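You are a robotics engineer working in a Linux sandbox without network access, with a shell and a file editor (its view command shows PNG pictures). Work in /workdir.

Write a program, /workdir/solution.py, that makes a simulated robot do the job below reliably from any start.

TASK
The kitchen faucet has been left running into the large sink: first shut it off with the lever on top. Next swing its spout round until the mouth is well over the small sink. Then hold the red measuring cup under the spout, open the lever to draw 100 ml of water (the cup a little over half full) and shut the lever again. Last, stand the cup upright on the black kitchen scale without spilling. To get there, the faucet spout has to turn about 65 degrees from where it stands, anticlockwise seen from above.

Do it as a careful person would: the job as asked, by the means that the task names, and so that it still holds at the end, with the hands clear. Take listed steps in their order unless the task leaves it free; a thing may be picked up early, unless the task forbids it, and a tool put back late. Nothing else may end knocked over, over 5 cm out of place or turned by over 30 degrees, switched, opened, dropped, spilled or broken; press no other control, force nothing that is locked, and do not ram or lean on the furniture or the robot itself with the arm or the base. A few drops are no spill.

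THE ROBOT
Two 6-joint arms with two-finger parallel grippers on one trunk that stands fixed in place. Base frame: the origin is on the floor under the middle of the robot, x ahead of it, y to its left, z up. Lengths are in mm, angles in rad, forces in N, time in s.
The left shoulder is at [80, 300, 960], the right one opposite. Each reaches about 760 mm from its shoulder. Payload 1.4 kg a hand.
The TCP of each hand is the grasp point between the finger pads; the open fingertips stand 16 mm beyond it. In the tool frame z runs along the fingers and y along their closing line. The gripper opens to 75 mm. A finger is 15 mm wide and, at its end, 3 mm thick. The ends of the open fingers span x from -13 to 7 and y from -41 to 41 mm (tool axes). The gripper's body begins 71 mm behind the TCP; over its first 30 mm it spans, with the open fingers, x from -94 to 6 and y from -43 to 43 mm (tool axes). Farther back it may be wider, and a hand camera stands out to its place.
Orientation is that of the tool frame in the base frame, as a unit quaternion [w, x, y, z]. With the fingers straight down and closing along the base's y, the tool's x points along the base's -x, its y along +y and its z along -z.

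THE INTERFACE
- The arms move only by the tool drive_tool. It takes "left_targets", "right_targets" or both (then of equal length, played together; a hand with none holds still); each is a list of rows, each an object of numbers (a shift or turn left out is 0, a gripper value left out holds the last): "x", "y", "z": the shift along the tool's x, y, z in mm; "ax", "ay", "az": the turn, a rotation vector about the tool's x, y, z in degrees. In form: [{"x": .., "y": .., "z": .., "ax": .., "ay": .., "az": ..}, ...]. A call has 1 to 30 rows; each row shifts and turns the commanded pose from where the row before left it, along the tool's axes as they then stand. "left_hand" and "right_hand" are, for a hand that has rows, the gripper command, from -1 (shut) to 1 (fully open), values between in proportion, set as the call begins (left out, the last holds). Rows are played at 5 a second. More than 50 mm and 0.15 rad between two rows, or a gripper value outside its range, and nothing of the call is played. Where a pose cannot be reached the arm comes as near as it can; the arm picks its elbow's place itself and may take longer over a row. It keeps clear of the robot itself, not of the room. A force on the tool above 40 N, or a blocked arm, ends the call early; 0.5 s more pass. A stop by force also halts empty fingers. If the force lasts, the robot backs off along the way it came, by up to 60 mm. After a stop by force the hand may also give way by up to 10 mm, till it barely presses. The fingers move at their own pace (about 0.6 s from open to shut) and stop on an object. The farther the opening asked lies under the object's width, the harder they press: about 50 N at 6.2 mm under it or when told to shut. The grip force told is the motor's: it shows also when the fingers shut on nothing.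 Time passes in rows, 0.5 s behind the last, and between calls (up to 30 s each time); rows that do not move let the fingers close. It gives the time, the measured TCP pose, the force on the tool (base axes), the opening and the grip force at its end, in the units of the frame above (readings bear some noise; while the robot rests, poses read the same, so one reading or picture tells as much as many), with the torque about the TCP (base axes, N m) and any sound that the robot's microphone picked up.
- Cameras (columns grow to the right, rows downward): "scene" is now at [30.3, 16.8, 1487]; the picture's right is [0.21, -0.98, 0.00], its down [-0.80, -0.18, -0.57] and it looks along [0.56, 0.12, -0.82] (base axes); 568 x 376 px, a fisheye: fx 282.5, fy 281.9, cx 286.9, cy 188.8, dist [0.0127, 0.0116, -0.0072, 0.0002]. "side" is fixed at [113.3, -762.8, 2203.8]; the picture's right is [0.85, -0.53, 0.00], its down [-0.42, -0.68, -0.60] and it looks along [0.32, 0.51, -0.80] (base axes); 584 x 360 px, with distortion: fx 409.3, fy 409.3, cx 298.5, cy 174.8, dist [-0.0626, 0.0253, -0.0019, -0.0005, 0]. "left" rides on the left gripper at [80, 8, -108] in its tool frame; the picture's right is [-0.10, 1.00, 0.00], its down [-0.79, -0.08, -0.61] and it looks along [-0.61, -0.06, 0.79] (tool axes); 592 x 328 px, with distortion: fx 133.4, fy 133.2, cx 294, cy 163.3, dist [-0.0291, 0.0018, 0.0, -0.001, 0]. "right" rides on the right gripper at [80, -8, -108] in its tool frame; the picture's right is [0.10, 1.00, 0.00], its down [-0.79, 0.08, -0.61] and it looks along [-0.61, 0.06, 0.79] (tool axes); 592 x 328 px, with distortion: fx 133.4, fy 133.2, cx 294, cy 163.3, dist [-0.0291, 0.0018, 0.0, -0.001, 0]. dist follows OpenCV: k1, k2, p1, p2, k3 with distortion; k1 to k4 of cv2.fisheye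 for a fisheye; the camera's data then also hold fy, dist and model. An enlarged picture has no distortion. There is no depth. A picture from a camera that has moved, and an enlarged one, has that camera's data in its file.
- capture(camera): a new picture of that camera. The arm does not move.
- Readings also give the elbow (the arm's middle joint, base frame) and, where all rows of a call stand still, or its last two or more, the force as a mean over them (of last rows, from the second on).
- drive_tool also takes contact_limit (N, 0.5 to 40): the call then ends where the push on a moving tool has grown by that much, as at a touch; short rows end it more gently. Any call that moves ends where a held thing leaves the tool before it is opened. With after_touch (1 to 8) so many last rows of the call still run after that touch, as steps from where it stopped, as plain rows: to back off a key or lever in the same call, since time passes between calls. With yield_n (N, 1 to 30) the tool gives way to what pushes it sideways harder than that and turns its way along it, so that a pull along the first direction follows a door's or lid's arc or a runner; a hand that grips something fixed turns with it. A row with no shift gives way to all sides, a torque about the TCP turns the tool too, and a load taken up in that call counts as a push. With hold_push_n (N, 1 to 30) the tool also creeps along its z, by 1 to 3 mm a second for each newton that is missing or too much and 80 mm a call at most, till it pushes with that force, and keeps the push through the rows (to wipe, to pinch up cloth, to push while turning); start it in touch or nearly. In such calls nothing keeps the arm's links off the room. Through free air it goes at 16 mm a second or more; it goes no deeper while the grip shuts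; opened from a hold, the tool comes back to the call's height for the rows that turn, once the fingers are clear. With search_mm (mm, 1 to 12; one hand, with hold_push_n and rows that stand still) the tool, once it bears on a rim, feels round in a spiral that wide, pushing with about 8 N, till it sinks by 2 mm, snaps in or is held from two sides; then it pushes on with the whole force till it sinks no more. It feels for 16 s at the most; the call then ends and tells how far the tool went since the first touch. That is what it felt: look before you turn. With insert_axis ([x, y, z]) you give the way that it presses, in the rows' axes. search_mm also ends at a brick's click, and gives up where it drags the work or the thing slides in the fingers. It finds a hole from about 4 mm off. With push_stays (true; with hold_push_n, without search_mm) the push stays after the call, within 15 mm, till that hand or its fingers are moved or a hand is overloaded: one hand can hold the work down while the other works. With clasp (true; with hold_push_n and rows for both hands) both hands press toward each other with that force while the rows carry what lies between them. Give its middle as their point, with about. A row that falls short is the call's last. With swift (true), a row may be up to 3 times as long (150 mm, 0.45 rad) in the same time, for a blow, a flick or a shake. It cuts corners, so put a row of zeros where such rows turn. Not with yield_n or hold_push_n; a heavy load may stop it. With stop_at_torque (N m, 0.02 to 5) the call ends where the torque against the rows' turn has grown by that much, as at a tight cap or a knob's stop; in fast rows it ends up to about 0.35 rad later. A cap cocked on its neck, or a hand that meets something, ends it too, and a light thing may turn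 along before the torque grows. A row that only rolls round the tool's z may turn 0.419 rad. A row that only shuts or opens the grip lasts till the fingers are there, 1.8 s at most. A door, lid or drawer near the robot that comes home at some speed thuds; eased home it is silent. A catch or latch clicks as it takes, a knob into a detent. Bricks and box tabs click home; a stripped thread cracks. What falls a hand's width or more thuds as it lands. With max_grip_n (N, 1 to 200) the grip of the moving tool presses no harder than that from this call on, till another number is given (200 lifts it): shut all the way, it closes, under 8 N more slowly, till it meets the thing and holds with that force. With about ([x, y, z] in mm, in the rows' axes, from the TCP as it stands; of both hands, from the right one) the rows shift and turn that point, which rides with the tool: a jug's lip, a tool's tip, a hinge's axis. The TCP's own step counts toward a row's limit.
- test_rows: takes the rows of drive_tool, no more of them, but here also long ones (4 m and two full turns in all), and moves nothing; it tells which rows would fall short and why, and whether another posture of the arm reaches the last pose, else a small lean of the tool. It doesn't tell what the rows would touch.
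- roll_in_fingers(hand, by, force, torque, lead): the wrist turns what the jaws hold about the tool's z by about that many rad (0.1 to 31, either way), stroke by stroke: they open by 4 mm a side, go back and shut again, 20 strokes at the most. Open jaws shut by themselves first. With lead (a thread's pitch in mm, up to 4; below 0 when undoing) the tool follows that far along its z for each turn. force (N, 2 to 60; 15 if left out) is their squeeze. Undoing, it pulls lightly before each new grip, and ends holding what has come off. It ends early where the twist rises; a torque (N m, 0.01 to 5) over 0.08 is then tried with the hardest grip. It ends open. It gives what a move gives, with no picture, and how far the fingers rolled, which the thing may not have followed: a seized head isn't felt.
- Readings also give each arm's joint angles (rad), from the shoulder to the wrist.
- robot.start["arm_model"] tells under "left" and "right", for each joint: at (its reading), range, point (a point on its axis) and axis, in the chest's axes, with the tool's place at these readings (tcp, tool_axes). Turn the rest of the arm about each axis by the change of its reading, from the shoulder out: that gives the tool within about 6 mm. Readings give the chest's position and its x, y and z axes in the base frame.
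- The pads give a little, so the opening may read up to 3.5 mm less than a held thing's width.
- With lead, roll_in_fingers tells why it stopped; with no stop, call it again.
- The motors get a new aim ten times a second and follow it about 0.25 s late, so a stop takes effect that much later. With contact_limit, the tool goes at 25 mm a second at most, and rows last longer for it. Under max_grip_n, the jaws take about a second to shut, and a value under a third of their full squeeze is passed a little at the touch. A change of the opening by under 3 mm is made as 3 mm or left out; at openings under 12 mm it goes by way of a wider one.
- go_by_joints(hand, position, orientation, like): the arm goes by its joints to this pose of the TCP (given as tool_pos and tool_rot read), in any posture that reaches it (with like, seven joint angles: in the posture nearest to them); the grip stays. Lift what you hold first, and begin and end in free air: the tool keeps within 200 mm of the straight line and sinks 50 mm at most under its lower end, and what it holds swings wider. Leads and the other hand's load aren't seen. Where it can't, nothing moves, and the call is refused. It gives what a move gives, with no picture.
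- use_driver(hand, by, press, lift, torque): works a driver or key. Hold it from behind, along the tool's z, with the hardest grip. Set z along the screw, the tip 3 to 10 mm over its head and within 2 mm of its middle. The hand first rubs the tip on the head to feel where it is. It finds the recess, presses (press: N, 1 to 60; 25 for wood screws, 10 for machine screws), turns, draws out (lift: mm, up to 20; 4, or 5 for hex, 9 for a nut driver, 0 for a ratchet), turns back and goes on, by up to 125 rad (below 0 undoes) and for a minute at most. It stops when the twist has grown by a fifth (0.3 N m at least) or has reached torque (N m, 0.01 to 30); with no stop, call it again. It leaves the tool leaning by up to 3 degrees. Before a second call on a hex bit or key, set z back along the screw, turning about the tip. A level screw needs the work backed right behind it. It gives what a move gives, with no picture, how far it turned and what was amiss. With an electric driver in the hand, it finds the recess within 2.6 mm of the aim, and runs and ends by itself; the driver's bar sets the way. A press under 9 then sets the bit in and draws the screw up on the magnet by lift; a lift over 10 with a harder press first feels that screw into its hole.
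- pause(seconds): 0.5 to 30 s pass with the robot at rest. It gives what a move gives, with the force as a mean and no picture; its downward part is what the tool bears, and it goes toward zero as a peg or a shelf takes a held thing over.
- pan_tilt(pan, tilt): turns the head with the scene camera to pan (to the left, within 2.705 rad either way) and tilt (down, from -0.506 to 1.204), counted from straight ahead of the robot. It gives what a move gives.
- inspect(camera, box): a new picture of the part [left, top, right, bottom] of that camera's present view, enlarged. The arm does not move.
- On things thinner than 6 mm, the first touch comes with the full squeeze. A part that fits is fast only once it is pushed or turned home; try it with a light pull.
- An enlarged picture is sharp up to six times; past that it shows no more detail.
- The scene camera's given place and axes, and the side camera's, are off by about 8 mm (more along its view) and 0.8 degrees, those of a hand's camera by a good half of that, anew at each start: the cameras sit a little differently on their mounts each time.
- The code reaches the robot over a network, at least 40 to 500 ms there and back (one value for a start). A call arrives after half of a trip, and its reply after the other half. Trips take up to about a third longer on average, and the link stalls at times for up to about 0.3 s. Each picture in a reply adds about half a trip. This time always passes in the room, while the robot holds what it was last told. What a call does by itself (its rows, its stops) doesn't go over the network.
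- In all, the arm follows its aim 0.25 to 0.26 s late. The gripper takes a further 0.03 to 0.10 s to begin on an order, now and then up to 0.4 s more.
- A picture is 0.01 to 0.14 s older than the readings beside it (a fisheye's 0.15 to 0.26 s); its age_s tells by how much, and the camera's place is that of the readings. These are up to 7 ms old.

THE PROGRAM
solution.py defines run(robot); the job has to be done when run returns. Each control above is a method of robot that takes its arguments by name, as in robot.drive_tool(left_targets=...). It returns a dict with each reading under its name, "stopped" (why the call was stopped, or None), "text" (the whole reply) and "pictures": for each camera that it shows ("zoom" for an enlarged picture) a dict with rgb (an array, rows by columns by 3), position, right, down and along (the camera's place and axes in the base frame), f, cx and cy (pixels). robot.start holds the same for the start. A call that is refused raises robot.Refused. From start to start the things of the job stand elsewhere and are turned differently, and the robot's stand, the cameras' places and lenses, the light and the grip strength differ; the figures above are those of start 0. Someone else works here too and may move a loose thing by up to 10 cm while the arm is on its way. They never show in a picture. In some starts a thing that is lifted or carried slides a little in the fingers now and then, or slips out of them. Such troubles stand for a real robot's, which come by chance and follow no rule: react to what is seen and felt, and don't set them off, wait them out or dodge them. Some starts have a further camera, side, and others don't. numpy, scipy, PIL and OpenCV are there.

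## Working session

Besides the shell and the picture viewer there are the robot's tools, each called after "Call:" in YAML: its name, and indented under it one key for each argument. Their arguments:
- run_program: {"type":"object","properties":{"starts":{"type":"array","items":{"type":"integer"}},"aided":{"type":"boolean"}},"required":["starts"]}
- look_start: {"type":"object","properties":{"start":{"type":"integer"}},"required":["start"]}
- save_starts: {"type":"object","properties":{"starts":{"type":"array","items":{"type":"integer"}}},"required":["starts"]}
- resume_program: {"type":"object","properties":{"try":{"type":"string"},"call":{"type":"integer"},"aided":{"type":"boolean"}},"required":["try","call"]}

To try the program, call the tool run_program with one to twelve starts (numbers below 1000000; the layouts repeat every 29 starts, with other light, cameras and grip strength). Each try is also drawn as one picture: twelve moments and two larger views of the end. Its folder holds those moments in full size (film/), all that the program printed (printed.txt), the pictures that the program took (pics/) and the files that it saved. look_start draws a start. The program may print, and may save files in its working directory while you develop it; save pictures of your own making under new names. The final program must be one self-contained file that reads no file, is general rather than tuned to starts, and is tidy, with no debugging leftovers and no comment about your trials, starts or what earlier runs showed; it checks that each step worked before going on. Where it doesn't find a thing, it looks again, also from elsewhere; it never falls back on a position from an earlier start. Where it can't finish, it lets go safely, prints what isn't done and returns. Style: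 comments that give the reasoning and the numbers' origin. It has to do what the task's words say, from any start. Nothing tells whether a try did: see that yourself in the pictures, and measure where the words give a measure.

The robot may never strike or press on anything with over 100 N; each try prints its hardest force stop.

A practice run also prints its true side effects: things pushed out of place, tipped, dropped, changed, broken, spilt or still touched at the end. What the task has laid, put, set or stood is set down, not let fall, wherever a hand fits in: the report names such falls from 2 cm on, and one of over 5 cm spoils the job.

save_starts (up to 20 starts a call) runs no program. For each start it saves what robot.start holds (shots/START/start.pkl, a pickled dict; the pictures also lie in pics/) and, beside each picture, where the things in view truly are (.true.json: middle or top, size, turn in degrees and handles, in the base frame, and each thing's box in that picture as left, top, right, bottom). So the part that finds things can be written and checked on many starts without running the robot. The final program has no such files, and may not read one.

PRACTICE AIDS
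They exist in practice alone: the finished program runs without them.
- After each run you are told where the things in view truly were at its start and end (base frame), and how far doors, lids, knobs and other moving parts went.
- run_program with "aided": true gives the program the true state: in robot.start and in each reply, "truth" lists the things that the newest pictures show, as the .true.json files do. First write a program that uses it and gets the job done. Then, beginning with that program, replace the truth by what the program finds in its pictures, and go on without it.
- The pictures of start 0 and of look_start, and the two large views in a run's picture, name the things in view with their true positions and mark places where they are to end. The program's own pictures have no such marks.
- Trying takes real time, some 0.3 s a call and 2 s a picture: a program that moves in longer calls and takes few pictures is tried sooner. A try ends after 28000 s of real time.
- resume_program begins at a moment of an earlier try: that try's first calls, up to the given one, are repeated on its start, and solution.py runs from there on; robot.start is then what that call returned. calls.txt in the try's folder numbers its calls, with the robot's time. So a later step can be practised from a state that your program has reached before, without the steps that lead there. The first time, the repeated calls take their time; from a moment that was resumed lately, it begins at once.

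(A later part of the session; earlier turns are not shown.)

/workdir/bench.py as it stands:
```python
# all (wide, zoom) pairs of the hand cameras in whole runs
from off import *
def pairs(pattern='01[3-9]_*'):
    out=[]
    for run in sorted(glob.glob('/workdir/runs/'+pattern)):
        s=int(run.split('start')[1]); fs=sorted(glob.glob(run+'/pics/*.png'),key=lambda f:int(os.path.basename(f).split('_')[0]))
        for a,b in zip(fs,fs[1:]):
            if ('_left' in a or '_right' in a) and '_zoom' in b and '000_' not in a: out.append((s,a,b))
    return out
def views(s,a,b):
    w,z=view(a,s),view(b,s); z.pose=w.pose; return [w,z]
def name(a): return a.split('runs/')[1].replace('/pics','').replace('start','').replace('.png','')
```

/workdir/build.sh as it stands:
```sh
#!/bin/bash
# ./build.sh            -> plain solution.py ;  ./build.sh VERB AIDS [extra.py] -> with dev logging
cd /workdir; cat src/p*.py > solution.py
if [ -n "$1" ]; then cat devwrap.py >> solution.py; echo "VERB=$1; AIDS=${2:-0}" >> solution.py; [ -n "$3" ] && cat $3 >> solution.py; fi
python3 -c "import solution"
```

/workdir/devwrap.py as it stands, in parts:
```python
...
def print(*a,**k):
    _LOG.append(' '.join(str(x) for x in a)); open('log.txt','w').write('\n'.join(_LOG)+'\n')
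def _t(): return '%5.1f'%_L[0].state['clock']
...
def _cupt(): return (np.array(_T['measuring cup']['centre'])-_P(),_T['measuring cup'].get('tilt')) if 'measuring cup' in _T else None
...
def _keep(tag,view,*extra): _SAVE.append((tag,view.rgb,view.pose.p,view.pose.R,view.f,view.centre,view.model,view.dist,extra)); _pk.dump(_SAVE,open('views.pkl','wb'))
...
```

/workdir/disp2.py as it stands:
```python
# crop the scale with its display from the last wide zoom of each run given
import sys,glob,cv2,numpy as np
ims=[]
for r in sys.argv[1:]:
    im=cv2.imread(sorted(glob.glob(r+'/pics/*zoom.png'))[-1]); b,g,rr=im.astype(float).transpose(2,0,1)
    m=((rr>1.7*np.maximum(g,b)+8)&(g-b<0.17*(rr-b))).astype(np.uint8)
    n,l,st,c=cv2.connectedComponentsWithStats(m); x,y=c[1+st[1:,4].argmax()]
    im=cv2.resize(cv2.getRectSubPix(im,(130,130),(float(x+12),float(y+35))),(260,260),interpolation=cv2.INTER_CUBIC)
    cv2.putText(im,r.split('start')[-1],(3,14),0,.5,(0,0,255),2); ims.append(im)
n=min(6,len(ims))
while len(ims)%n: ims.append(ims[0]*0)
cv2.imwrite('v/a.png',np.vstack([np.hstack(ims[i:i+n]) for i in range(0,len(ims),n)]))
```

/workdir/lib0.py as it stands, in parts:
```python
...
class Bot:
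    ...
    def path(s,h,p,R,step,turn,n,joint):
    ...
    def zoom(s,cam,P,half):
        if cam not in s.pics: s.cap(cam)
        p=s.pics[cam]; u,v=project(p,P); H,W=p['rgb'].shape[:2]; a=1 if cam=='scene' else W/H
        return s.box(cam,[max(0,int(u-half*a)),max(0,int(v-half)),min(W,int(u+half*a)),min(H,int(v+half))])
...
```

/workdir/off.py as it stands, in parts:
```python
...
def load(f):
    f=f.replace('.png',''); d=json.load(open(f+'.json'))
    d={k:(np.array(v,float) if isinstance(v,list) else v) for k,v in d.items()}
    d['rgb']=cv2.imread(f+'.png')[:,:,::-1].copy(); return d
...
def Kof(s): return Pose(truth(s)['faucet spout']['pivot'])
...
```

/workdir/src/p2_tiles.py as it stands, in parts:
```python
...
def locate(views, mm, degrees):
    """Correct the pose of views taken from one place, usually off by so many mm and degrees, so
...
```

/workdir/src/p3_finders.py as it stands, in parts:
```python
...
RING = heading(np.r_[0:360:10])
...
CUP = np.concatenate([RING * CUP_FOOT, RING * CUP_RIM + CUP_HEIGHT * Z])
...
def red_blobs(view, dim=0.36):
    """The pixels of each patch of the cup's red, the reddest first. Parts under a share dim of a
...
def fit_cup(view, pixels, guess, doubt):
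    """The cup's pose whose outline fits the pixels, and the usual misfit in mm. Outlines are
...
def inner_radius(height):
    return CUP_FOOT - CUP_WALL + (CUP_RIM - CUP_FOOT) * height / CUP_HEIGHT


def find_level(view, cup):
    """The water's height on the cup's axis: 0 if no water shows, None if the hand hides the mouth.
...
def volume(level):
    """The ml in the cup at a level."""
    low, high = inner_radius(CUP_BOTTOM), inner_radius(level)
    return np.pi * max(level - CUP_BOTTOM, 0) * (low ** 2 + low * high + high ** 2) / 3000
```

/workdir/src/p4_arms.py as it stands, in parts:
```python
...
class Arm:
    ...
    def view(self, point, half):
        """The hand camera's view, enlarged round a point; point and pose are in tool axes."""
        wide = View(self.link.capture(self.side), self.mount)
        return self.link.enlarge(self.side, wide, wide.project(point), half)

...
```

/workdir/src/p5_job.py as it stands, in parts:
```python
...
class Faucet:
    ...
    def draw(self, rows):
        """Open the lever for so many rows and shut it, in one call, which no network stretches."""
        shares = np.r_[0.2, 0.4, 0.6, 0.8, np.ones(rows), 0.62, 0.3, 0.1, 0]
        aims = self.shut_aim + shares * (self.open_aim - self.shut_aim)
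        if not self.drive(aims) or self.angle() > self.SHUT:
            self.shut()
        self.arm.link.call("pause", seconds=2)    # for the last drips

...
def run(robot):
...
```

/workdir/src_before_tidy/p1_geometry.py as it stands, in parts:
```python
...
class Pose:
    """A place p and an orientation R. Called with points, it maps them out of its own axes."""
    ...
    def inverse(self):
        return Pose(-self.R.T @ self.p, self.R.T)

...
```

Call:
run_program:
  starts: [202,212,213,214,215,216,217,218,219,220,221,222]

```text
start 202: the program ran to its end; ended at 255 s after 238 calls; force stops 0; side effects: none; picture: runs/036_start202/film.png
truly, at the start (base frame, mm): faucet lever middle [789.0, 250.0, 1071.0], turned to 20.0 degrees (shut 0.0, open 32.0); faucet spout middle [693.0, 291.0, 1029.0], turned to -22.0 degrees (shut -22.0, open 62.0); measuring cup middle [404.0, -305.0, 949.0], turned -143.0 degrees; kitchen scale pan top [568.0, -501.0, 928.0], turned -90.0 degrees; kitchen scale tare button middle [464.0, -556.0, 929.0], slid to -0.0 (shut 0.0, open 2.0); kitchen scale middle [550.0, -501.0, 919.0], turned -90.0 degrees; lime peel middle [435.0, -817.0, 923.0], turned 15.0 degrees; dessert plate middle [435.0, -850.0, 920.0], turned 0.0 degrees; orange peel middle [409.0, -865.0, 923.0], turned 14.0 degrees
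truly, at the end (base frame, mm): faucet lever middle [782.0, 250.0, 1064.0], turned to 0.0 degrees (shut 0.0, open 32.0); faucet spout middle [714.0, 176.0, 1029.0], turned to 42.4 degrees (shut -22.0, open 62.0); measuring cup middle [565.0, -503.0, 967.0], turned -165.0 degrees; kitchen scale pan top [568.0, -501.0, 928.0], turned -90.0 degrees; kitchen scale tare button middle [464.0, -556.0, 929.0], slid to -0.0 (shut 0.0, open 2.0); kitchen scale middle [550.0, -501.0, 919.0], turned -90.0 degrees; lime peel middle [435.0, -817.0, 923.0], turned 15.0 degrees
truly, parts that move: faucet lever turns from 0 (shut) to 32 (open) degrees: 20 at the start, -0 to 20 on the way, 0 at the end; faucet spout turns from -22 (shut) to 62 (open) degrees: -22 at the start, -22 to 42.4 on the way, 42.4 at the end; kitchen scale tare button slides from 0 (shut) to 2 (open) mm: -0 at the start, -0 to -0 on the way, -0 at the end; blind vane seventeen turns from 0 (shut) to 70 (open) degrees: 0 at the start, 0 to 0 on the way, 0 at the end; blind vane eighteen turns from 0 (shut) to 70 (open) degrees: 0 at the start, 0 to 0 on the way, 0 at the end; blind vane sixteen turns from 0 (shut) to 70 (open) degrees: 0 at the start, 0 to 0 on the way, 0 at the end; sponge drawer slides from 0 (shut) to 390 (open) mm: 0 at the start, 0 to 0 on the way, 0 at the end; disposal switch turns from 0 (shut) to 36 (open) degrees: -0 at the start, -0 to -0 on the way, -0 at the end
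the cup holds 26 ml
the cup holds 76 ml
the cup holds 104 ml
trouble: Trouble("the lever isn't found")
done: the cup stands on the scale with about 104 ml

start 212: the program ran to its end; ended at 235 s after 211 calls; force stops 0; side effects: none; picture: runs/036_start212/film.png
truly, at the start (base frame, mm): faucet lever middle [839.0, 250.0, 1071.0], turned to 20.0 degrees (shut 0.0, open 32.0); faucet spout middle [743.0, 291.0, 1029.0], turned to -22.0 degrees (shut -22.0, open 62.0); measuring cup middle [489.0, -246.0, 949.0], turned -84.0 degrees; kitchen scale pan top [618.0, -503.0, 928.0], turned -90.0 degrees; kitchen scale tare button middle [514.0, -558.0, 929.0], slid to -0.0 (shut 0.0, open 2.0); kitchen scale middle [600.0, -503.0, 919.0], turned -90.0 degrees; sponge drawer middle [592.0, -415.0, 675.0], slid to 0.0 (shut 0.0, open 390.0)
truly, at the end (base frame, mm): faucet lever middle [832.0, 250.0, 1065.0], turned to 0.2 degrees (shut 0.0, open 32.0); faucet spout middle [763.0, 177.0, 1029.0], turned to 41.5 degrees (shut -22.0, open 62.0); measuring cup middle [617.0, -505.0, 967.0], turned -111.0 degrees; kitchen scale pan top [618.0, -503.0, 928.0], turned -90.0 degrees; kitchen scale tare button middle [514.0, -558.0, 929.0], slid to -0.0 (shut 0.0, open 2.0); kitchen scale middle [600.0, -503.0, 919.0], turned -90.0 degrees
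truly, parts that move: faucet lever turns from 0 (shut) to 32 (open) degrees: 20 at the start, -0 to 20 on the way, 0.2 at the end; faucet spout turns from -22 (shut) to 62 (open) degrees: -22 at the start, -22 to 41.5 on the way, 41.5 at the end; kitchen scale tare button slides from 0 (shut) to 2 (open) mm: -0 at the start, -0 to -0 on the way, -0 at the end; sponge drawer slides from 0 (shut) to 390 (open) mm: 0 at the start, 0 to 0 on the way, 0 at the end; blind vane seventeen turns from 0 (shut) to 70 (open) degrees: 0 at the start, 0 to 0 on the way, 0 at the end; blind vane eighteen turns from 0 (shut) to 70 (open) degrees: 0 at the start, 0 to 0 on the way, 0 at the end; blind vane sixteen turns from 0 (shut) to 70 (open) degrees: 0 at the start, 0 to 0 on the way, 0 at the end; blind vane nineteen turns from 0 (shut) to 70 (open) degrees: 0 at the start, 0 to 0 on the way, 0 at the end
the cup holds 40 ml
the cup holds 82 ml
the cup holds 100 ml
done: the cup stands on the scale with about 100 ml

start 213: the program ran to its end; ended at 292 s after 212 calls; force stops 0; side effects: none; picture: runs/036_start213/film.png
truly, at the start (base frame, mm): faucet lever middle [789.0, 250.0, 1071.0], turned to 20.0 degrees (shut 0.0, open 32.0); faucet spout middle [693.0, 291.0, 1029.0], turned to -22.0 degrees (shut -22.0, open 62.0); measuring cup middle [472.0, -284.0, 949.0], turned 16.0 degrees; kitchen scale pan top [568.0, -438.0, 928.0], turned -90.0 degrees; kitchen scale tare button middle [464.0, -493.0, 929.0], slid to -0.0 (shut 0.0, open 2.0); kitchen scale middle [550.0, -438.0, 919.0], turned -90.0 degrees; lime peel middle [435.0, -817.0, 923.0], turned 15.0 degrees
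truly, at the end (base frame, mm): faucet lever middle [782.0, 250.0, 1064.0], turned to 0.0 degrees (shut 0.0, open 32.0); faucet spout middle [715.0, 175.0, 1029.0], turned to 42.9 degrees (shut -22.0, open 62.0); measuring cup middle [570.0, -437.0, 967.0], turned -13.0 degrees; kitchen scale pan top [568.0, -438.0, 928.0], turned -90.0 degrees; kitchen scale tare button middle [464.0, -493.0, 929.0], slid to -0.0 (shut 0.0, open 2.0); kitchen scale middle [550.0, -438.0, 919.0], turned -90.0 degrees; lime peel middle [435.0, -817.0, 923.0], turned 15.0 degrees
truly, parts that move: faucet lever turns from 0 (shut) to 32 (open) degrees: 20 at the start, -0 to 20 on the way, 0 at the end; faucet spout turns from -22 (shut) to 62 (open) degrees: -22 at the start, -22 to 42.9 on the way, 42.9 at the end; kitchen scale tare button slides from 0 (shut) to 2 (open) mm: -0 at the start, -0 to -0 on the way, -0 at the end; blind vane seventeen turns from 0 (shut) to 70 (open) degrees: 0 at the start, 0 to 0 on the way, 0 at the end; blind vane eighteen turns from 0 (shut) to 70 (open) degrees: 0 at the start, 0 to 0 on the way, 0 at the end; blind vane sixteen turns from 0 (shut) to 70 (open) degrees: 0 at the start, 0 to 0 on the way, 0 at the end; sponge drawer slides from 0 (shut) to 390 (open) mm: 0 at the start, 0 to 0 on the way, 0 at the end; disposal switch turns from 0 (shut) to 36 (open) degrees: -0 at the start, -0 to -0 on the way, -0 at the end
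the cup holds 31 ml
the cup holds 82 ml
the cup holds 103 ml
done: the cup stands on the scale with about 103 ml

start 214: the program ran to its end; ended at 283 s after 220 calls; force stops 0; side effects: none; picture: runs/036_start214/film.png
truly, at the start (base frame, mm): faucet lever middle [789.0, 250.0, 1071.0], turned to 20.0 degrees (shut 0.0, open 32.0); faucet spout middle [693.0, 291.0, 1029.0], turned to -22.0 degrees (shut -22.0, open 62.0); measuring cup middle [424.0, -267.0, 949.0], turned -123.0 degrees; kitchen scale pan top [568.0, -415.0, 928.0], turned -90.0 degrees; kitchen scale tare button middle [464.0, -470.0, 929.0], slid to -0.0 (shut 0.0, open 2.0); kitchen scale middle [550.0, -415.0, 919.0], turned -90.0 degrees; lime peel middle [435.0, -817.0, 923.0], turned 15.0 degrees
truly, at the end (base frame, mm): faucet lever middle [782.0, 250.0, 1064.0], turned to 0.0 degrees (shut 0.0, open 32.0); faucet spout middle [715.0, 175.0, 1029.0], turned to 43.0 degrees (shut -22.0, open 62.0); measuring cup middle [564.0, -419.0, 967.0], turned -132.0 degrees; kitchen scale pan top [568.0, -415.0, 928.0], turned -90.0 degrees; kitchen scale tare button middle [464.0, -470.0, 929.0], slid to -0.0 (shut 0.0, open 2.0); kitchen scale middle [550.0, -415.0, 919.0], turned -90.0 degrees; lime peel middle [435.0, -817.0, 923.0], turned 15.0 degrees
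truly, parts that move: faucet lever turns from 0 (shut) to 32 (open) degrees: 20 at the start, -0 to 20 on the way, 0 at the end; faucet spout turns from -22 (shut) to 62 (open) degrees: -22 at the start, -22 to 43 on the way, 43 at the end; kitchen scale tare button slides from 0 (shut) to 2 (open) mm: -0 at the start, -0 to -0 on the way, -0 at the end; blind vane seventeen turns from 0 (shut) to 70 (open) degrees: 0 at the start, 0 to 0 on the way, 0 at the end; blind vane eighteen turns from 0 (shut) to 70 (open) degrees: 0 at the start, 0 to 0 on the way, 0 at the end; blind vane sixteen turns from 0 (shut) to 70 (open) degrees: 0 at the start, 0 to 0 on the way, 0 at the end; sponge drawer slides from 0 (shut) to 390 (open) mm: 0 at the start, 0 to 0 on the way, 0 at the end; disposal switch turns from 0 (shut) to 36 (open) degrees: -0 at the start, -0 to -0 on the way, -0 at the end
the cup holds 28 ml
the cup holds 85 ml
the cup holds 105 ml
done: the cup stands on the scale with about 105 ml

start 215: the program ran to its end; ended at 237 s after 219 calls; force stops 0; side effects: none; picture: runs/036_start215/film.png
truly, at the start (base frame, mm): faucet lever middle [789.0, 250.0, 1071.0], turned to 20.0 degrees (shut 0.0, open 32.0); faucet spout middle [693.0, 291.0, 1029.0], turned to -22.0 degrees (shut -22.0, open 62.0); measuring cup middle [490.0, -228.0, 949.0], turned 176.0 degrees; kitchen scale pan top [527.0, -380.0, 928.0], turned -90.0 degrees; kitchen scale tare button middle [423.0, -435.0, 929.0], slid to -0.0 (shut 0.0, open 2.0); kitchen scale middle [509.0, -380.0, 919.0], turned -90.0 degrees; lime peel middle [435.0, -817.0, 923.0], turned 15.0 degrees; dessert plate middle [435.0, -850.0, 920.0], turned 0.0 degrees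; orange peel middle [409.0, -865.0, 923.0], turned 14.0 degrees
truly, at the end (base frame, mm): faucet lever middle [782.0, 250.0, 1064.0], turned to -0.0 degrees (shut 0.0, open 32.0); faucet spout middle [714.0, 177.0, 1029.0], turned to 42.1 degrees (shut -22.0, open 62.0); measuring cup middle [526.0, -380.0, 967.0], turned 165.0 degrees; kitchen scale pan top [527.0, -380.0, 928.0], turned -90.0 degrees; kitchen scale tare button middle [423.0, -435.0, 929.0], slid to -0.0 (shut 0.0, open 2.0); kitchen scale middle [509.0, -380.0, 919.0], turned -90.0 degrees; lime peel middle [435.0, -817.0, 923.0], turned 15.0 degrees
truly, parts that move: faucet lever turns from 0 (shut) to 32 (open) degrees: 20 at the start, -0 to 20 on the way, -0 at the end; faucet spout turns from -22 (shut) to 62 (open) degrees: -22 at the start, -22 to 42.1 on the way, 42.1 at the end; kitchen scale tare button slides from 0 (shut) to 2 (open) mm: -0 at the start, -0 to -0 on the way, -0 at the end; blind vane seventeen turns from 0 (shut) to 70 (open) degrees: 0 at the start, 0 to 0 on the way, 0 at the end; blind vane eighteen turns from 0 (shut) to 70 (open) degrees: 0 at the start, 0 to 0 on the way, 0 at the end; blind vane sixteen turns from 0 (shut) to 70 (open) degrees: 0 at the start, 0 to 0 on the way, 0 at the end; blind vane nineteen turns from 0 (shut) to 70 (open) degrees: 0 at the start, 0 to 0 on the way, 0 at the end; sponge drawer slides from 0 (shut) to 390 (open) mm: 0 at the start, 0 to 0 on the way, 0 at the end
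the cup holds 31 ml
the cup holds 77 ml
the cup holds 102 ml
done: the cup stands on the scale with about 102 ml

start 216: the program ran to its end; ended at 324 s after 223 calls; force stops 0; side effects: none; picture: runs/036_start216/film.png
truly, at the start (base frame, mm): faucet lever middle [839.0, 250.0, 1071.0], turned to 20.0 degrees (shut 0.0, open 32.0); faucet spout middle [743.0, 291.0, 1029.0], turned to -22.0 degrees (shut -22.0, open 62.0); measuring cup middle [628.0, -188.0, 949.0], turned -107.0 degrees; kitchen scale pan top [692.0, -380.0, 928.0], turned -90.0 degrees; kitchen scale tare button middle [588.0, -435.0, 929.0], slid to -0.0 (shut 0.0, open 2.0); sponge drawer middle [592.0, -415.0, 675.0], slid to 0.0 (shut 0.0, open 390.0); kitchen scale middle [674.0, -380.0, 919.0], turned -90.0 degrees
truly, at the end (base frame, mm): faucet lever middle [832.0, 250.0, 1064.0], turned to 0.0 degrees (shut 0.0, open 32.0); faucet spout middle [766.0, 174.0, 1029.0], turned to 43.9 degrees (shut -22.0, open 62.0); measuring cup middle [695.0, -382.0, 967.0], turned -124.0 degrees; kitchen scale pan top [692.0, -380.0, 928.0], turned -90.0 degrees; kitchen scale tare button middle [588.0, -435.0, 929.0], slid to -0.0 (shut 0.0, open 2.0); kitchen scale middle [674.0, -380.0, 919.0], turned -90.0 degrees
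truly, parts that move: faucet lever turns from 0 (shut) to 32 (open) degrees: 20 at the start, -0 to 20 on the way, 0 at the end; faucet spout turns from -22 (shut) to 62 (open) degrees: -22 at the start, -22 to 43.9 on the way, 43.9 at the end; kitchen scale tare button slides from 0 (shut) to 2 (open) mm: -0 at the start, -0 to -0 on the way, -0 at the end; sponge drawer slides from 0 (shut) to 390 (open) mm: 0 at the start, 0 to 0 on the way, 0 at the end; blind vane seventeen turns from 0 (shut) to 70 (open) degrees: 0 at the start, 0 to 0 on the way, 0 at the end; blind vane eighteen turns from 0 (shut) to 70 (open) degrees: 0 at the start, 0 to 0 on the way, 0 at the end; blind vane sixteen turns from 0 (shut) to 70 (open) degrees: 0 at the start, 0 to 0 on the way, 0 at the end; disposal switch turns from 0 (shut) to 36 (open) degrees: -0 at the start, -0 to -0 on the way, -0 at the end
the cup holds 27 ml
the cup holds 85 ml
the cup holds 101 ml
done: the cup stands on the scale with about 101 ml

start 217: the program ran to its end; ended at 244 s after 215 calls; force stops 0; side effects: none; picture: runs/036_start217/film.png
truly, at the start (base frame, mm): faucet lever middle [789.0, 250.0, 1071.0], turned to 20.0 degrees (shut 0.0, open 32.0); faucet spout middle [693.0, 291.0, 1029.0], turned to -22.0 degrees (shut -22.0, open 62.0); measuring cup middle [518.0, -208.0, 949.0], turned -50.0 degrees; kitchen scale pan top [498.0, -380.0, 928.0], turned -90.0 degrees; kitchen scale tare button middle [394.0, -435.0, 929.0], slid to -0.0 (shut 0.0, open 2.0); kitchen scale middle [480.0, -380.0, 919.0], turned -90.0 degrees; lime peel middle [435.0, -817.0, 923.0], turned 15.0 degrees; dessert plate middle [435.0, -850.0, 920.0], turned 0.0 degrees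; orange peel middle [409.0, -865.0, 923.0], turned 14.0 degrees
truly, at the end (base frame, mm): faucet lever middle [782.0, 250.0, 1064.0], turned to 0.0 degrees (shut 0.0, open 32.0); faucet spout middle [715.0, 175.0, 1029.0], turned to 43.1 degrees (shut -22.0, open 62.0); measuring cup middle [501.0, -384.0, 967.0], turned -80.0 degrees; kitchen scale pan top [498.0, -380.0, 928.0], turned -90.0 degrees; kitchen scale tare button middle [394.0, -435.0, 929.0], slid to -0.0 (shut 0.0, open 2.0); kitchen scale middle [480.0, -380.0, 919.0], turned -90.0 degrees; lime peel middle [435.0, -817.0, 923.0], turned 15.0 degrees
truly, parts that move: faucet lever turns from 0 (shut) to 32 (open) degrees: 20 at the start, -0 to 20 on the way, 0 at the end; faucet spout turns from -22 (shut) to 62 (open) degrees: -22 at the start, -22 to 43.1 on the way, 43.1 at the end; kitchen scale tare button slides from 0 (shut) to 2 (open) mm: -0 at the start, -0 to -0 on the way, -0 at the end; blind vane seventeen turns from 0 (shut) to 70 (open) degrees: 0 at the start, 0 to 0 on the way, 0 at the end; blind vane eighteen turns from 0 (shut) to 70 (open) degrees: 0 at the start, 0 to 0 on the way, 0 at the end; blind vane sixteen turns from 0 (shut) to 70 (open) degrees: 0 at the start, 0 to 0 on the way, 0 at the end; blind vane nineteen turns from 0 (shut) to 70 (open) degrees: 0 at the start, 0 to 0 on the way, 0 at the end; blind vane fifteen turns from 0 (shut) to 70 (open) degrees: 0 at the start, 0 to 0 on the way, 0 at the end
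the cup holds 26 ml
the cup holds 88 ml
the cup holds 100 ml
done: the cup stands on the scale with about 100 ml

start 218: the program ran to its end; ended at 288 s after 260 calls; force stops 0; side effects: none; picture: runs/036_start218/film.png
truly, at the start (base frame, mm): faucet lever middle [789.0, 350.0, 1071.0], turned to 20.0 degrees (shut 0.0, open 32.0); faucet spout middle [693.0, 391.0, 1029.0], turned to -22.0 degrees (shut -22.0, open 62.0); measuring cup middle [388.0, -186.0, 949.0], turned 28.0 degrees; kitchen scale pan top [568.0, -364.0, 928.0], turned -90.0 degrees; kitchen scale tare button middle [464.0, -419.0, 929.0], slid to -0.0 (shut 0.0, open 2.0); kitchen scale middle [550.0, -364.0, 919.0], turned -90.0 degrees; lime peel middle [435.0, -717.0, 923.0], turned 15.0 degrees; orange peel middle [409.0, -765.0, 923.0], turned 14.0 degrees; dessert plate middle [435.0, -750.0, 920.0], turned 0.0 degrees; orange peel middle [463.0, -762.0, 922.0], turned 74.0 degrees
truly, at the end (base frame, mm): faucet lever middle [782.0, 350.0, 1064.0], turned to 0.0 degrees (shut 0.0, open 32.0); faucet spout middle [713.0, 277.0, 1029.0], turned to 41.7 degrees (shut -22.0, open 62.0); measuring cup middle [569.0, -367.0, 967.0], turned 20.0 degrees; kitchen scale pan top [568.0, -364.0, 928.0], turned -90.0 degrees; kitchen scale tare button middle [464.0, -419.0, 929.0], slid to -0.0 (shut 0.0, open 2.0); kitchen scale middle [550.0, -364.0, 919.0], turned -90.0 degrees; lime peel middle [435.0, -717.0, 923.0], turned 15.0 degrees; dessert plate middle [435.0, -750.0, 920.0], turned 0.0 degrees; orange peel middle [409.0, -765.0, 923.0], turned 14.0 degrees; orange peel middle [463.0, -762.0, 922.0], turned 74.0 degrees
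truly, parts that move: faucet lever turns from 0 (shut) to 32 (open) degrees: 20 at the start, -0 to 20 on the way, 0 at the end; faucet spout turns from -22 (shut) to 62 (open) degrees: -22 at the start, -22 to 41.7 on the way, 41.7 at the end; kitchen scale tare button slides from 0 (shut) to 2 (open) mm: -0 at the start, -0 to -0 on the way, -0 at the end; blind vane seventeen turns from 0 (shut) to 70 (open) degrees: 0 at the start, 0 to 0 on the way, 0 at the end; blind vane eighteen turns from 0 (shut) to 70 (open) degrees: 0 at the start, 0 to 0 on the way, 0 at the end; blind vane sixteen turns from 0 (shut) to 70 (open) degrees: 0 at the start, 0 to 0 on the way, 0 at the end; sponge drawer slides from 0 (shut) to 390 (open) mm: 0 at the start, 0 to 0 on the way, 0 at the end; disposal switch turns from 0 (shut) to 36 (open) degrees: -0 at the start, -0 to -0 on the way, -0 at the end
the cup holds 19 ml
the cup holds 56 ml
the cup holds 94 ml
the cup holds 105 ml
done: the cup stands on the scale with about 105 ml

start 219: the program ran to its end; ended at 211 s after 195 calls; force stops 0; side effects: none; picture: runs/036_start219/film.png
truly, at the start (base frame, mm): faucet lever middle [789.0, 250.0, 1071.0], turned to 20.0 degrees (shut 0.0, open 32.0); faucet spout middle [693.0, 291.0, 1029.0], turned to -22.0 degrees (shut -22.0, open 62.0); measuring cup middle [473.0, -256.0, 949.0], turned -177.0 degrees; kitchen scale pan top [648.0, -380.0, 928.0], turned -90.0 degrees; kitchen scale tare button middle [544.0, -435.0, 929.0], slid to -0.0 (shut 0.0, open 2.0); kitchen scale middle [630.0, -380.0, 919.0], turned -90.0 degrees; lime peel middle [435.0, -817.0, 923.0], turned 15.0 degrees
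truly, at the end (base frame, mm): faucet lever middle [782.0, 250.0, 1064.0], turned to 0.0 degrees (shut 0.0, open 32.0); faucet spout middle [716.0, 174.0, 1029.0], turned to 43.6 degrees (shut -22.0, open 62.0); measuring cup middle [651.0, -382.0, 967.0], turned 170.0 degrees; kitchen scale pan top [648.0, -380.0, 928.0], turned -90.0 degrees; kitchen scale tare button middle [544.0, -435.0, 929.0], slid to -0.0 (shut 0.0, open 2.0); kitchen scale middle [630.0, -380.0, 919.0], turned -90.0 degrees; lime peel middle [435.0, -817.0, 923.0], turned 15.0 degrees
truly, parts that move: faucet lever turns from 0 (shut) to 32 (open) degrees: 20 at the start, -0 to 20 on the way, 0 at the end; faucet spout turns from -22 (shut) to 62 (open) degrees: -22 at the start, -22 to 43.6 on the way, 43.6 at the end; kitchen scale tare button slides from 0 (shut) to 2 (open) mm: -0 at the start, -0 to -0 on the way, -0 at the end; blind vane seventeen turns from 0 (shut) to 70 (open) degrees: 0 at the start, 0 to 0 on the way, 0 at the end; blind vane eighteen turns from 0 (shut) to 70 (open) degrees: 0 at the start, 0 to 0 on the way, 0 at the end; blind vane sixteen turns from 0 (shut) to 70 (open) degrees: 0 at the start, 0 to 0 on the way, 0 at the end; blind vane nineteen turns from 0 (shut) to 70 (open) degrees: 0 at the start, 0 to 0 on the way, 0 at the end; sponge drawer slides from 0 (shut) to 390 (open) mm: 0 at the start, 0 to 0 on the way, 0 at the end
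the cup holds 0 ml
the cup holds 98 ml
done: the cup stands on the scale with about 98 ml

start 220: the program ran to its end; ended at 271 s after 220 calls; force stops 0; side effects: none; picture: runs/036_start220/film.png
truly, at the start (base frame, mm): faucet lever middle [789.0, 250.0, 1071.0], turned to 20.0 degrees (shut 0.0, open 32.0); faucet spout middle [693.0, 291.0, 1029.0], turned to -22.0 degrees (shut -22.0, open 62.0); measuring cup middle [587.0, -347.0, 949.0], turned 108.0 degrees; kitchen scale pan top [568.0, -527.0, 928.0], turned -90.0 degrees; kitchen scale tare button middle [464.0, -582.0, 929.0], slid to -0.0 (shut 0.0, open 2.0); kitchen scale middle [550.0, -527.0, 919.0], turned -90.0 degrees; lime peel middle [435.0, -817.0, 923.0], turned 15.0 degrees; dessert plate middle [435.0, -850.0, 920.0], turned 0.0 degrees; orange peel middle [409.0, -865.0, 923.0], turned 14.0 degrees
truly, at the end (base frame, mm): faucet lever middle [782.0, 250.0, 1064.0], turned to 0.0 degrees (shut 0.0, open 32.0); faucet spout middle [714.0, 176.0, 1029.0], turned to 42.2 degrees (shut -22.0, open 62.0); measuring cup middle [568.0, -527.0, 967.0], turned 87.0 degrees; kitchen scale pan top [568.0, -527.0, 928.0], turned -90.0 degrees; kitchen scale tare button middle [464.0, -582.0, 929.0], slid to -0.0 (shut 0.0, open 2.0); kitchen scale middle [550.0, -527.0, 919.0], turned -90.0 degrees; lime peel middle [435.0, -817.0, 923.0], turned 15.0 degrees
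truly, parts that move: faucet lever turns from 0 (shut) to 32 (open) degrees: 20 at the start, -0 to 20 on the way, 0 at the end; faucet spout turns from -22 (shut) to 62 (open) degrees: -22 at the start, -22 to 42.2 on the way, 42.2 at the end; kitchen scale tare button slides from 0 (shut) to 2 (open) mm: -0 at the start, -0 to -0 on the way, -0 at the end; blind vane seventeen turns from 0 (shut) to 70 (open) degrees: 0 at the start, 0 to 0 on the way, 0 at the end; blind vane eighteen turns from 0 (shut) to 70 (open) degrees: 0 at the start, 0 to 0 on the way, 0 at the end; blind vane sixteen turns from 0 (shut) to 70 (open) degrees: 0 at the start, 0 to 0 on the way, 0 at the end; sponge drawer slides from 0 (shut) to 390 (open) mm: 0 at the start, 0 to 0 on the way, 0 at the end; disposal switch turns from 0 (shut) to 36 (open) degrees: -0 at the start, -0 to -0 on the way, -0 at the end
the cup holds 29 ml
the cup holds 82 ml
the cup holds 102 ml
done: the cup stands on the scale with about 102 ml

start 221: the program ran to its end; ended at 266 s after 222 calls; force stops 0; side effects: none; picture: runs/036_start221/film.png
truly, at the start (base frame, mm): faucet lever middle [789.0, 200.0, 1071.0], turned to 20.0 degrees (shut 0.0, open 32.0); faucet spout middle [693.0, 241.0, 1029.0], turned to -22.0 degrees (shut -22.0, open 62.0); measuring cup middle [604.0, -350.0, 949.0], turned -7.0 degrees; kitchen scale pan top [568.0, -560.0, 928.0], turned -90.0 degrees; kitchen scale tare button middle [464.0, -615.0, 929.0], slid to -0.0 (shut 0.0, open 2.0); kitchen scale middle [550.0, -560.0, 919.0], turned -90.0 degrees
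truly, at the end (base frame, mm): faucet lever middle [782.0, 200.0, 1064.0], turned to 0.0 degrees (shut 0.0, open 32.0); faucet spout middle [714.0, 126.0, 1029.0], turned to 42.5 degrees (shut -22.0, open 62.0); measuring cup middle [563.0, -560.0, 967.0], turned -23.0 degrees; kitchen scale pan top [568.0, -560.0, 928.0], turned -90.0 degrees; kitchen scale tare button middle [464.0, -615.0, 929.0], slid to -0.0 (shut 0.0, open 2.0); kitchen scale middle [550.0, -560.0, 919.0], turned -90.0 degrees
truly, parts that move: faucet lever turns from 0 (shut) to 32 (open) degrees: 20 at the start, -0 to 20 on the way, 0 at the end; faucet spout turns from -22 (shut) to 62 (open) degrees: -22 at the start, -22 to 42.5 on the way, 42.5 at the end; kitchen scale tare button slides from 0 (shut) to 2 (open) mm: -0 at the start, -0 to -0 on the way, -0 at the end; blind vane seventeen turns from 0 (shut) to 70 (open) degrees: 0 at the start, 0 to 0 on the way, 0 at the end; blind vane eighteen turns from 0 (shut) to 70 (open) degrees: 0 at the start, 0 to 0 on the way, 0 at the end; blind vane sixteen turns from 0 (shut) to 70 (open) degrees: 0 at the start, 0 to 0 on the way, 0 at the end; sponge drawer slides from 0 (shut) to 390 (open) mm: 0 at the start, 0 to 0 on the way, 0 at the end; disposal switch turns from 0 (shut) to 36 (open) degrees: -0 at the start, -0 to -0 on the way, -0 at the end
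the cup holds 33 ml
the cup holds 80 ml
the cup holds 99 ml
done: the cup stands on the scale with about 99 ml

start 222: the program ran to its end; ended at 255 s after 232 calls; force stops 0; side effects: none; picture: runs/036_start222/film.png
truly, at the start (base frame, mm): faucet lever middle [789.0, 250.0, 1071.0], turned to 20.0 degrees (shut 0.0, open 32.0); faucet spout middle [693.0, 291.0, 1029.0], turned to -22.0 degrees (shut -22.0, open 62.0); measuring cup middle [630.0, -199.0, 949.0], turned 172.0 degrees; kitchen scale pan top [661.0, -380.0, 928.0], turned -90.0 degrees; kitchen scale tare button middle [557.0, -435.0, 929.0], slid to -0.0 (shut 0.0, open 2.0); lime peel middle [435.0, -817.0, 923.0], turned 15.0 degrees; kitchen scale middle [643.0, -380.0, 919.0], turned -90.0 degrees; dessert plate middle [435.0, -850.0, 920.0], turned 0.0 degrees; orange peel middle [409.0, -865.0, 923.0], turned 14.0 degrees
truly, at the end (base frame, mm): faucet lever middle [782.0, 250.0, 1064.0], turned to 0.0 degrees (shut 0.0, open 32.0); faucet spout middle [714.0, 176.0, 1029.0], turned to 42.6 degrees (shut -22.0, open 62.0); measuring cup middle [660.0, -382.0, 967.0], turned 154.0 degrees; kitchen scale pan top [661.0, -380.0, 928.0], turned -90.0 degrees; kitchen scale tare button middle [557.0, -435.0, 929.0], slid to -0.0 (shut 0.0, open 2.0); kitchen scale middle [643.0, -380.0, 919.0], turned -90.0 degrees; lime peel middle [435.0, -817.0, 923.0], turned 15.0 degrees
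truly, parts that move: faucet lever turns from 0 (shut) to 32 (open) degrees: 20 at the start, -0 to 20.1 on the way, 0 at the end; faucet spout turns from -22 (shut) to 62 (open) degrees: -22 at the start, -22 to 42.6 on the way, 42.6 at the end; kitchen scale tare button slides from 0 (shut) to 2 (open) mm: -0 at the start, -0 to -0 on the way, -0 at the end; blind vane seventeen turns from 0 (shut) to 70 (open) degrees: 0 at the start, 0 to 0 on the way, 0 at the end; blind vane eighteen turns from 0 (shut) to 70 (open) degrees: 0 at the start, 0 to 0 on the way, 0 at the end; blind vane sixteen turns from 0 (shut) to 70 (open) degrees: 0 at the start, 0 to 0 on the way, 0 at the end; sponge drawer slides from 0 (shut) to 390 (open) mm: 0 at the start, 0 to 0 on the way, 0 at the end; disposal switch turns from 0 (shut) to 36 (open) degrees: -0 at the start, -0 to -0 on the way, -0 at the end
the cup holds 33 ml
the cup holds 80 ml
the cup holds 100 ml
done: the cup stands on the scale with about 100 ml
```

```bash
cd /workdir && md5sum solution.py final_v2.py && python3 disp2.py runs/036* && ls runs/036_start219/pics | grep -v json | tr '\n' ' ' | sed 's/.png//g' | cut -c900-
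```

```text
da7d040fd8f335c90714d85d202b5bbb  solution.py
da7d040fd8f335c90714d85d202b5bbb  final_v2.py
_zoom 205_right 206_zoom 207_right 208_zoom 210_right 211_zoom 218_scene 219_zoom 
```

View /workdir/v/a.png

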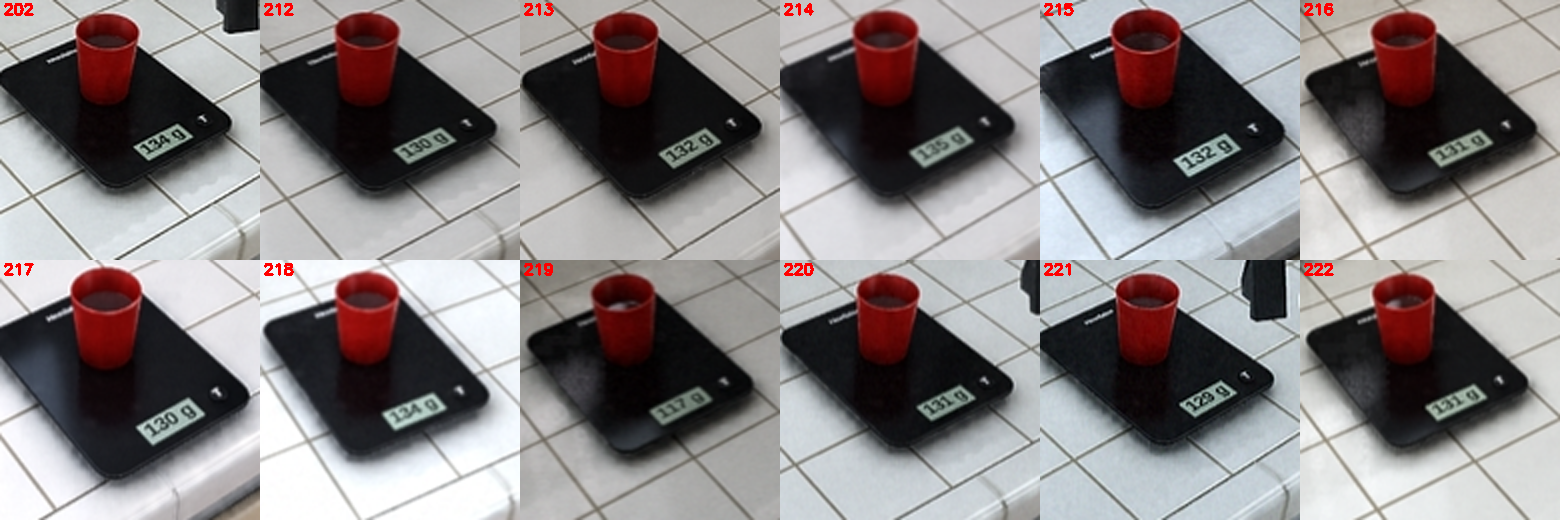

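```bash
cd /workdir && cat > t24.py <<'E'
from bench import *
def levelpics(run):
    fs=sorted(glob.glob(run+'/pics/*.png'),key=lambda f:int(os.path.basename(f).split('_')[0]))
    return [b for a,b in zip(fs,fs[1:]) if '_scene' in a and '_zoom' in b and load(b)['f']>2200]
if __name__=='__main__':
    r='runs/036_start219'
    fs=sorted(glob.glob(r+'/pics/*.png'))
    print([(os.path.basename(b),load(b)['f']) for a,b in zip(fs,fs[1:]) if '_scene' in a and '_zoom' in b])
E
python3 t24.py
```

```text
[('055_zoom.png', 578.9), ('077_zoom.png', 577.8), ('082_zoom.png', 413.2), ('114_zoom.png', 572.0), ('153_zoom.png', 2118.9), ('157_zoom.png', 573.1), ('177_zoom.png', 2118.9), ('181_zoom.png', 579.1), ('219_zoom.png', 413.5)]
```

```bash
cd /workdir && ls runs/036_start219/pics | grep -v json | tr '\n' ' ' | sed 's/.png//g' | cut -c400-; P=runs/036_start219/pics; python3 - <<'E'
import cv2,numpy as np,glob,json
P='/workdir/runs/036_start219/pics/'
for f in sorted(glob.glob(P+'*zoom.json')):
    d=json.load(open(f))
    if d['f']>1200: print(f,d['f'],d['position'])
cv2.imwrite('/workdir/v/a.png',np.hstack([cv2.imread(P+f) for f in ('153_zoom.png','177_zoom.png')]))
E
```

```text
5_right 096_zoom 099_right 100_zoom 102_right 104_zoom 105_right 106_zoom 108_right 109_zoom 113_scene 114_zoom 116_right 117_zoom 118_right 119_zoom 122_right 123_zoom 125_left 126_zoom 129_left 130_zoom 132_left 133_zoom 148_right 149_zoom 152_scene 153_zoom 156_scene 157_zoom 159_right 160_zoom 161_right 162_zoom 165_right 166_zoom 172_right 173_zoom 176_scene 177_zoom 180_scene 181_zoom 186_left 187_zoom 188_left 190_zoom 193_right 194_zoom 195_right 196_zoom 199_right 200_zoom 202_right 203_zoom 205_right 206_zoom 207_right 208_zoom 210_right 211_zoom 218_scene 219_zoom 
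/workdir/runs/036_start219/pics/153_zoom.json 2118.9 [26.8, -25.8, 1485.2]
/workdir/runs/036_start219/pics/177_zoom.json 2118.9 [26.4, -26.5, 1485.3]
```

View /workdir/v/a.png

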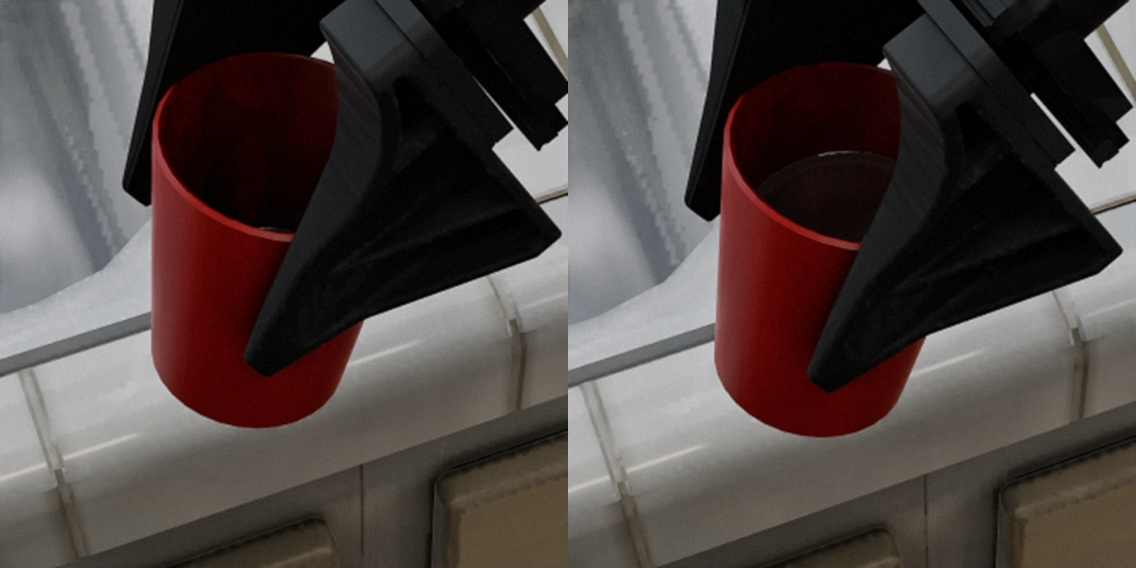

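```bash
cd /workdir && cat > t25.py <<'E'
from bench import *
def levelviews(run):
    s=int(run.split('start')[1]); out=[]
    fs=sorted(glob.glob(run+'/pics/*.png'),key=lambda f:int(os.path.basename(f).split('_')[0]))
    for k,(a,b) in enumerate(zip(fs,fs[1:])):
        if '_scene' in a and '_zoom' in b and json.load(open(b[:-3]+'json'))['f']>1500:
            vs=views(s,a,b); locate(vs,8,1)
            hv=view(fs[k-2],s); mount=Pose(); out.append((b,vs[1],hv))
    return s,out
def guess(s):
    place=Kof(s).inverse()([310,-100,1030]); return Pose(place-56*Z)
if __name__=='__main__':
    s,L=levelviews('runs/036_start219'); ims=[]
    for b,v,hv in L:
        parts=red_blobs(v); px=np.concatenate(parts)
        cup,mis=fit_cup(v,px,guess(s),(20,20,20,2,2,0)); lv=find_level(v,cup)
        print(b,cup.p,cup.R[:,2]*57.3,mis,lv,volume(lv))
        im=(255*(v.rgb[:,:,::-1]/255.)**.55).astype(np.uint8).copy(); m=np.zeros(im.shape[:2],np.uint8); m[px[:,1],px[:,0]]=1
        cv2.drawContours(im,cv2.findContours(m,cv2.RETR_LIST,cv2.CHAIN_APPROX_NONE)[0],-1,(255,255,0),1)
        draw(v,cup(CUP),im=im,r=1.5); draw(v,cup(RING*inner_radius(lv)+lv*Z),(0,255,255),im=im)
        ims.append(cv2.resize(im[30:460,110:400],None,fx=1.8,fy=1.8))
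    cv2.imwrite('v/a.png',np.hstack(ims))
E
python3 t25.py
```

```text
runs/036_start219/pics/153_zoom.png [-480.3 -353.2   85.7] [-0.1  0.6 57.3] 1.169910586948419 0 0.0
runs/036_start219/pics/177_zoom.png [-478.1 -354.    82.6] [-0.5  0.6 57.3] 1.2290997895993887 57.0 113.82200820994598
```

View /workdir/v/a.png

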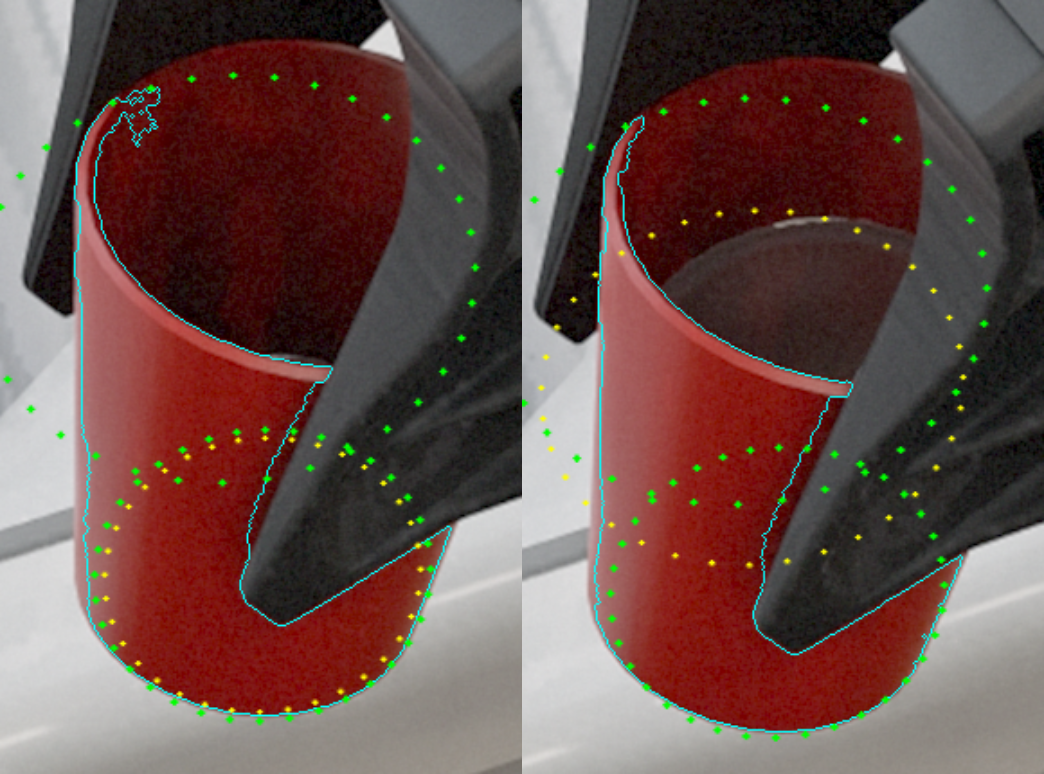

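```bash
cd /workdir && cat > x7.py <<'E'
_fc=fit_cup
def fit_cup(view,pixels,guess,doubt):
    r=_fc(view,pixels,guess,doubt)
    if doubt[0]==20 and view.f[0]>1500:
        print(_t(),'measure guess',guess.p,guess.R[:,2]*57.3,'fit',r[0].p,r[0].R[:,2]*57.3,'misfit %.2f'%r[1],'true',_cupt()); _keep('guess',view,guess.p,guess.R,_cupt())
    return r
E
./build.sh 1 0 x7.py
```

```text
(no output)
```

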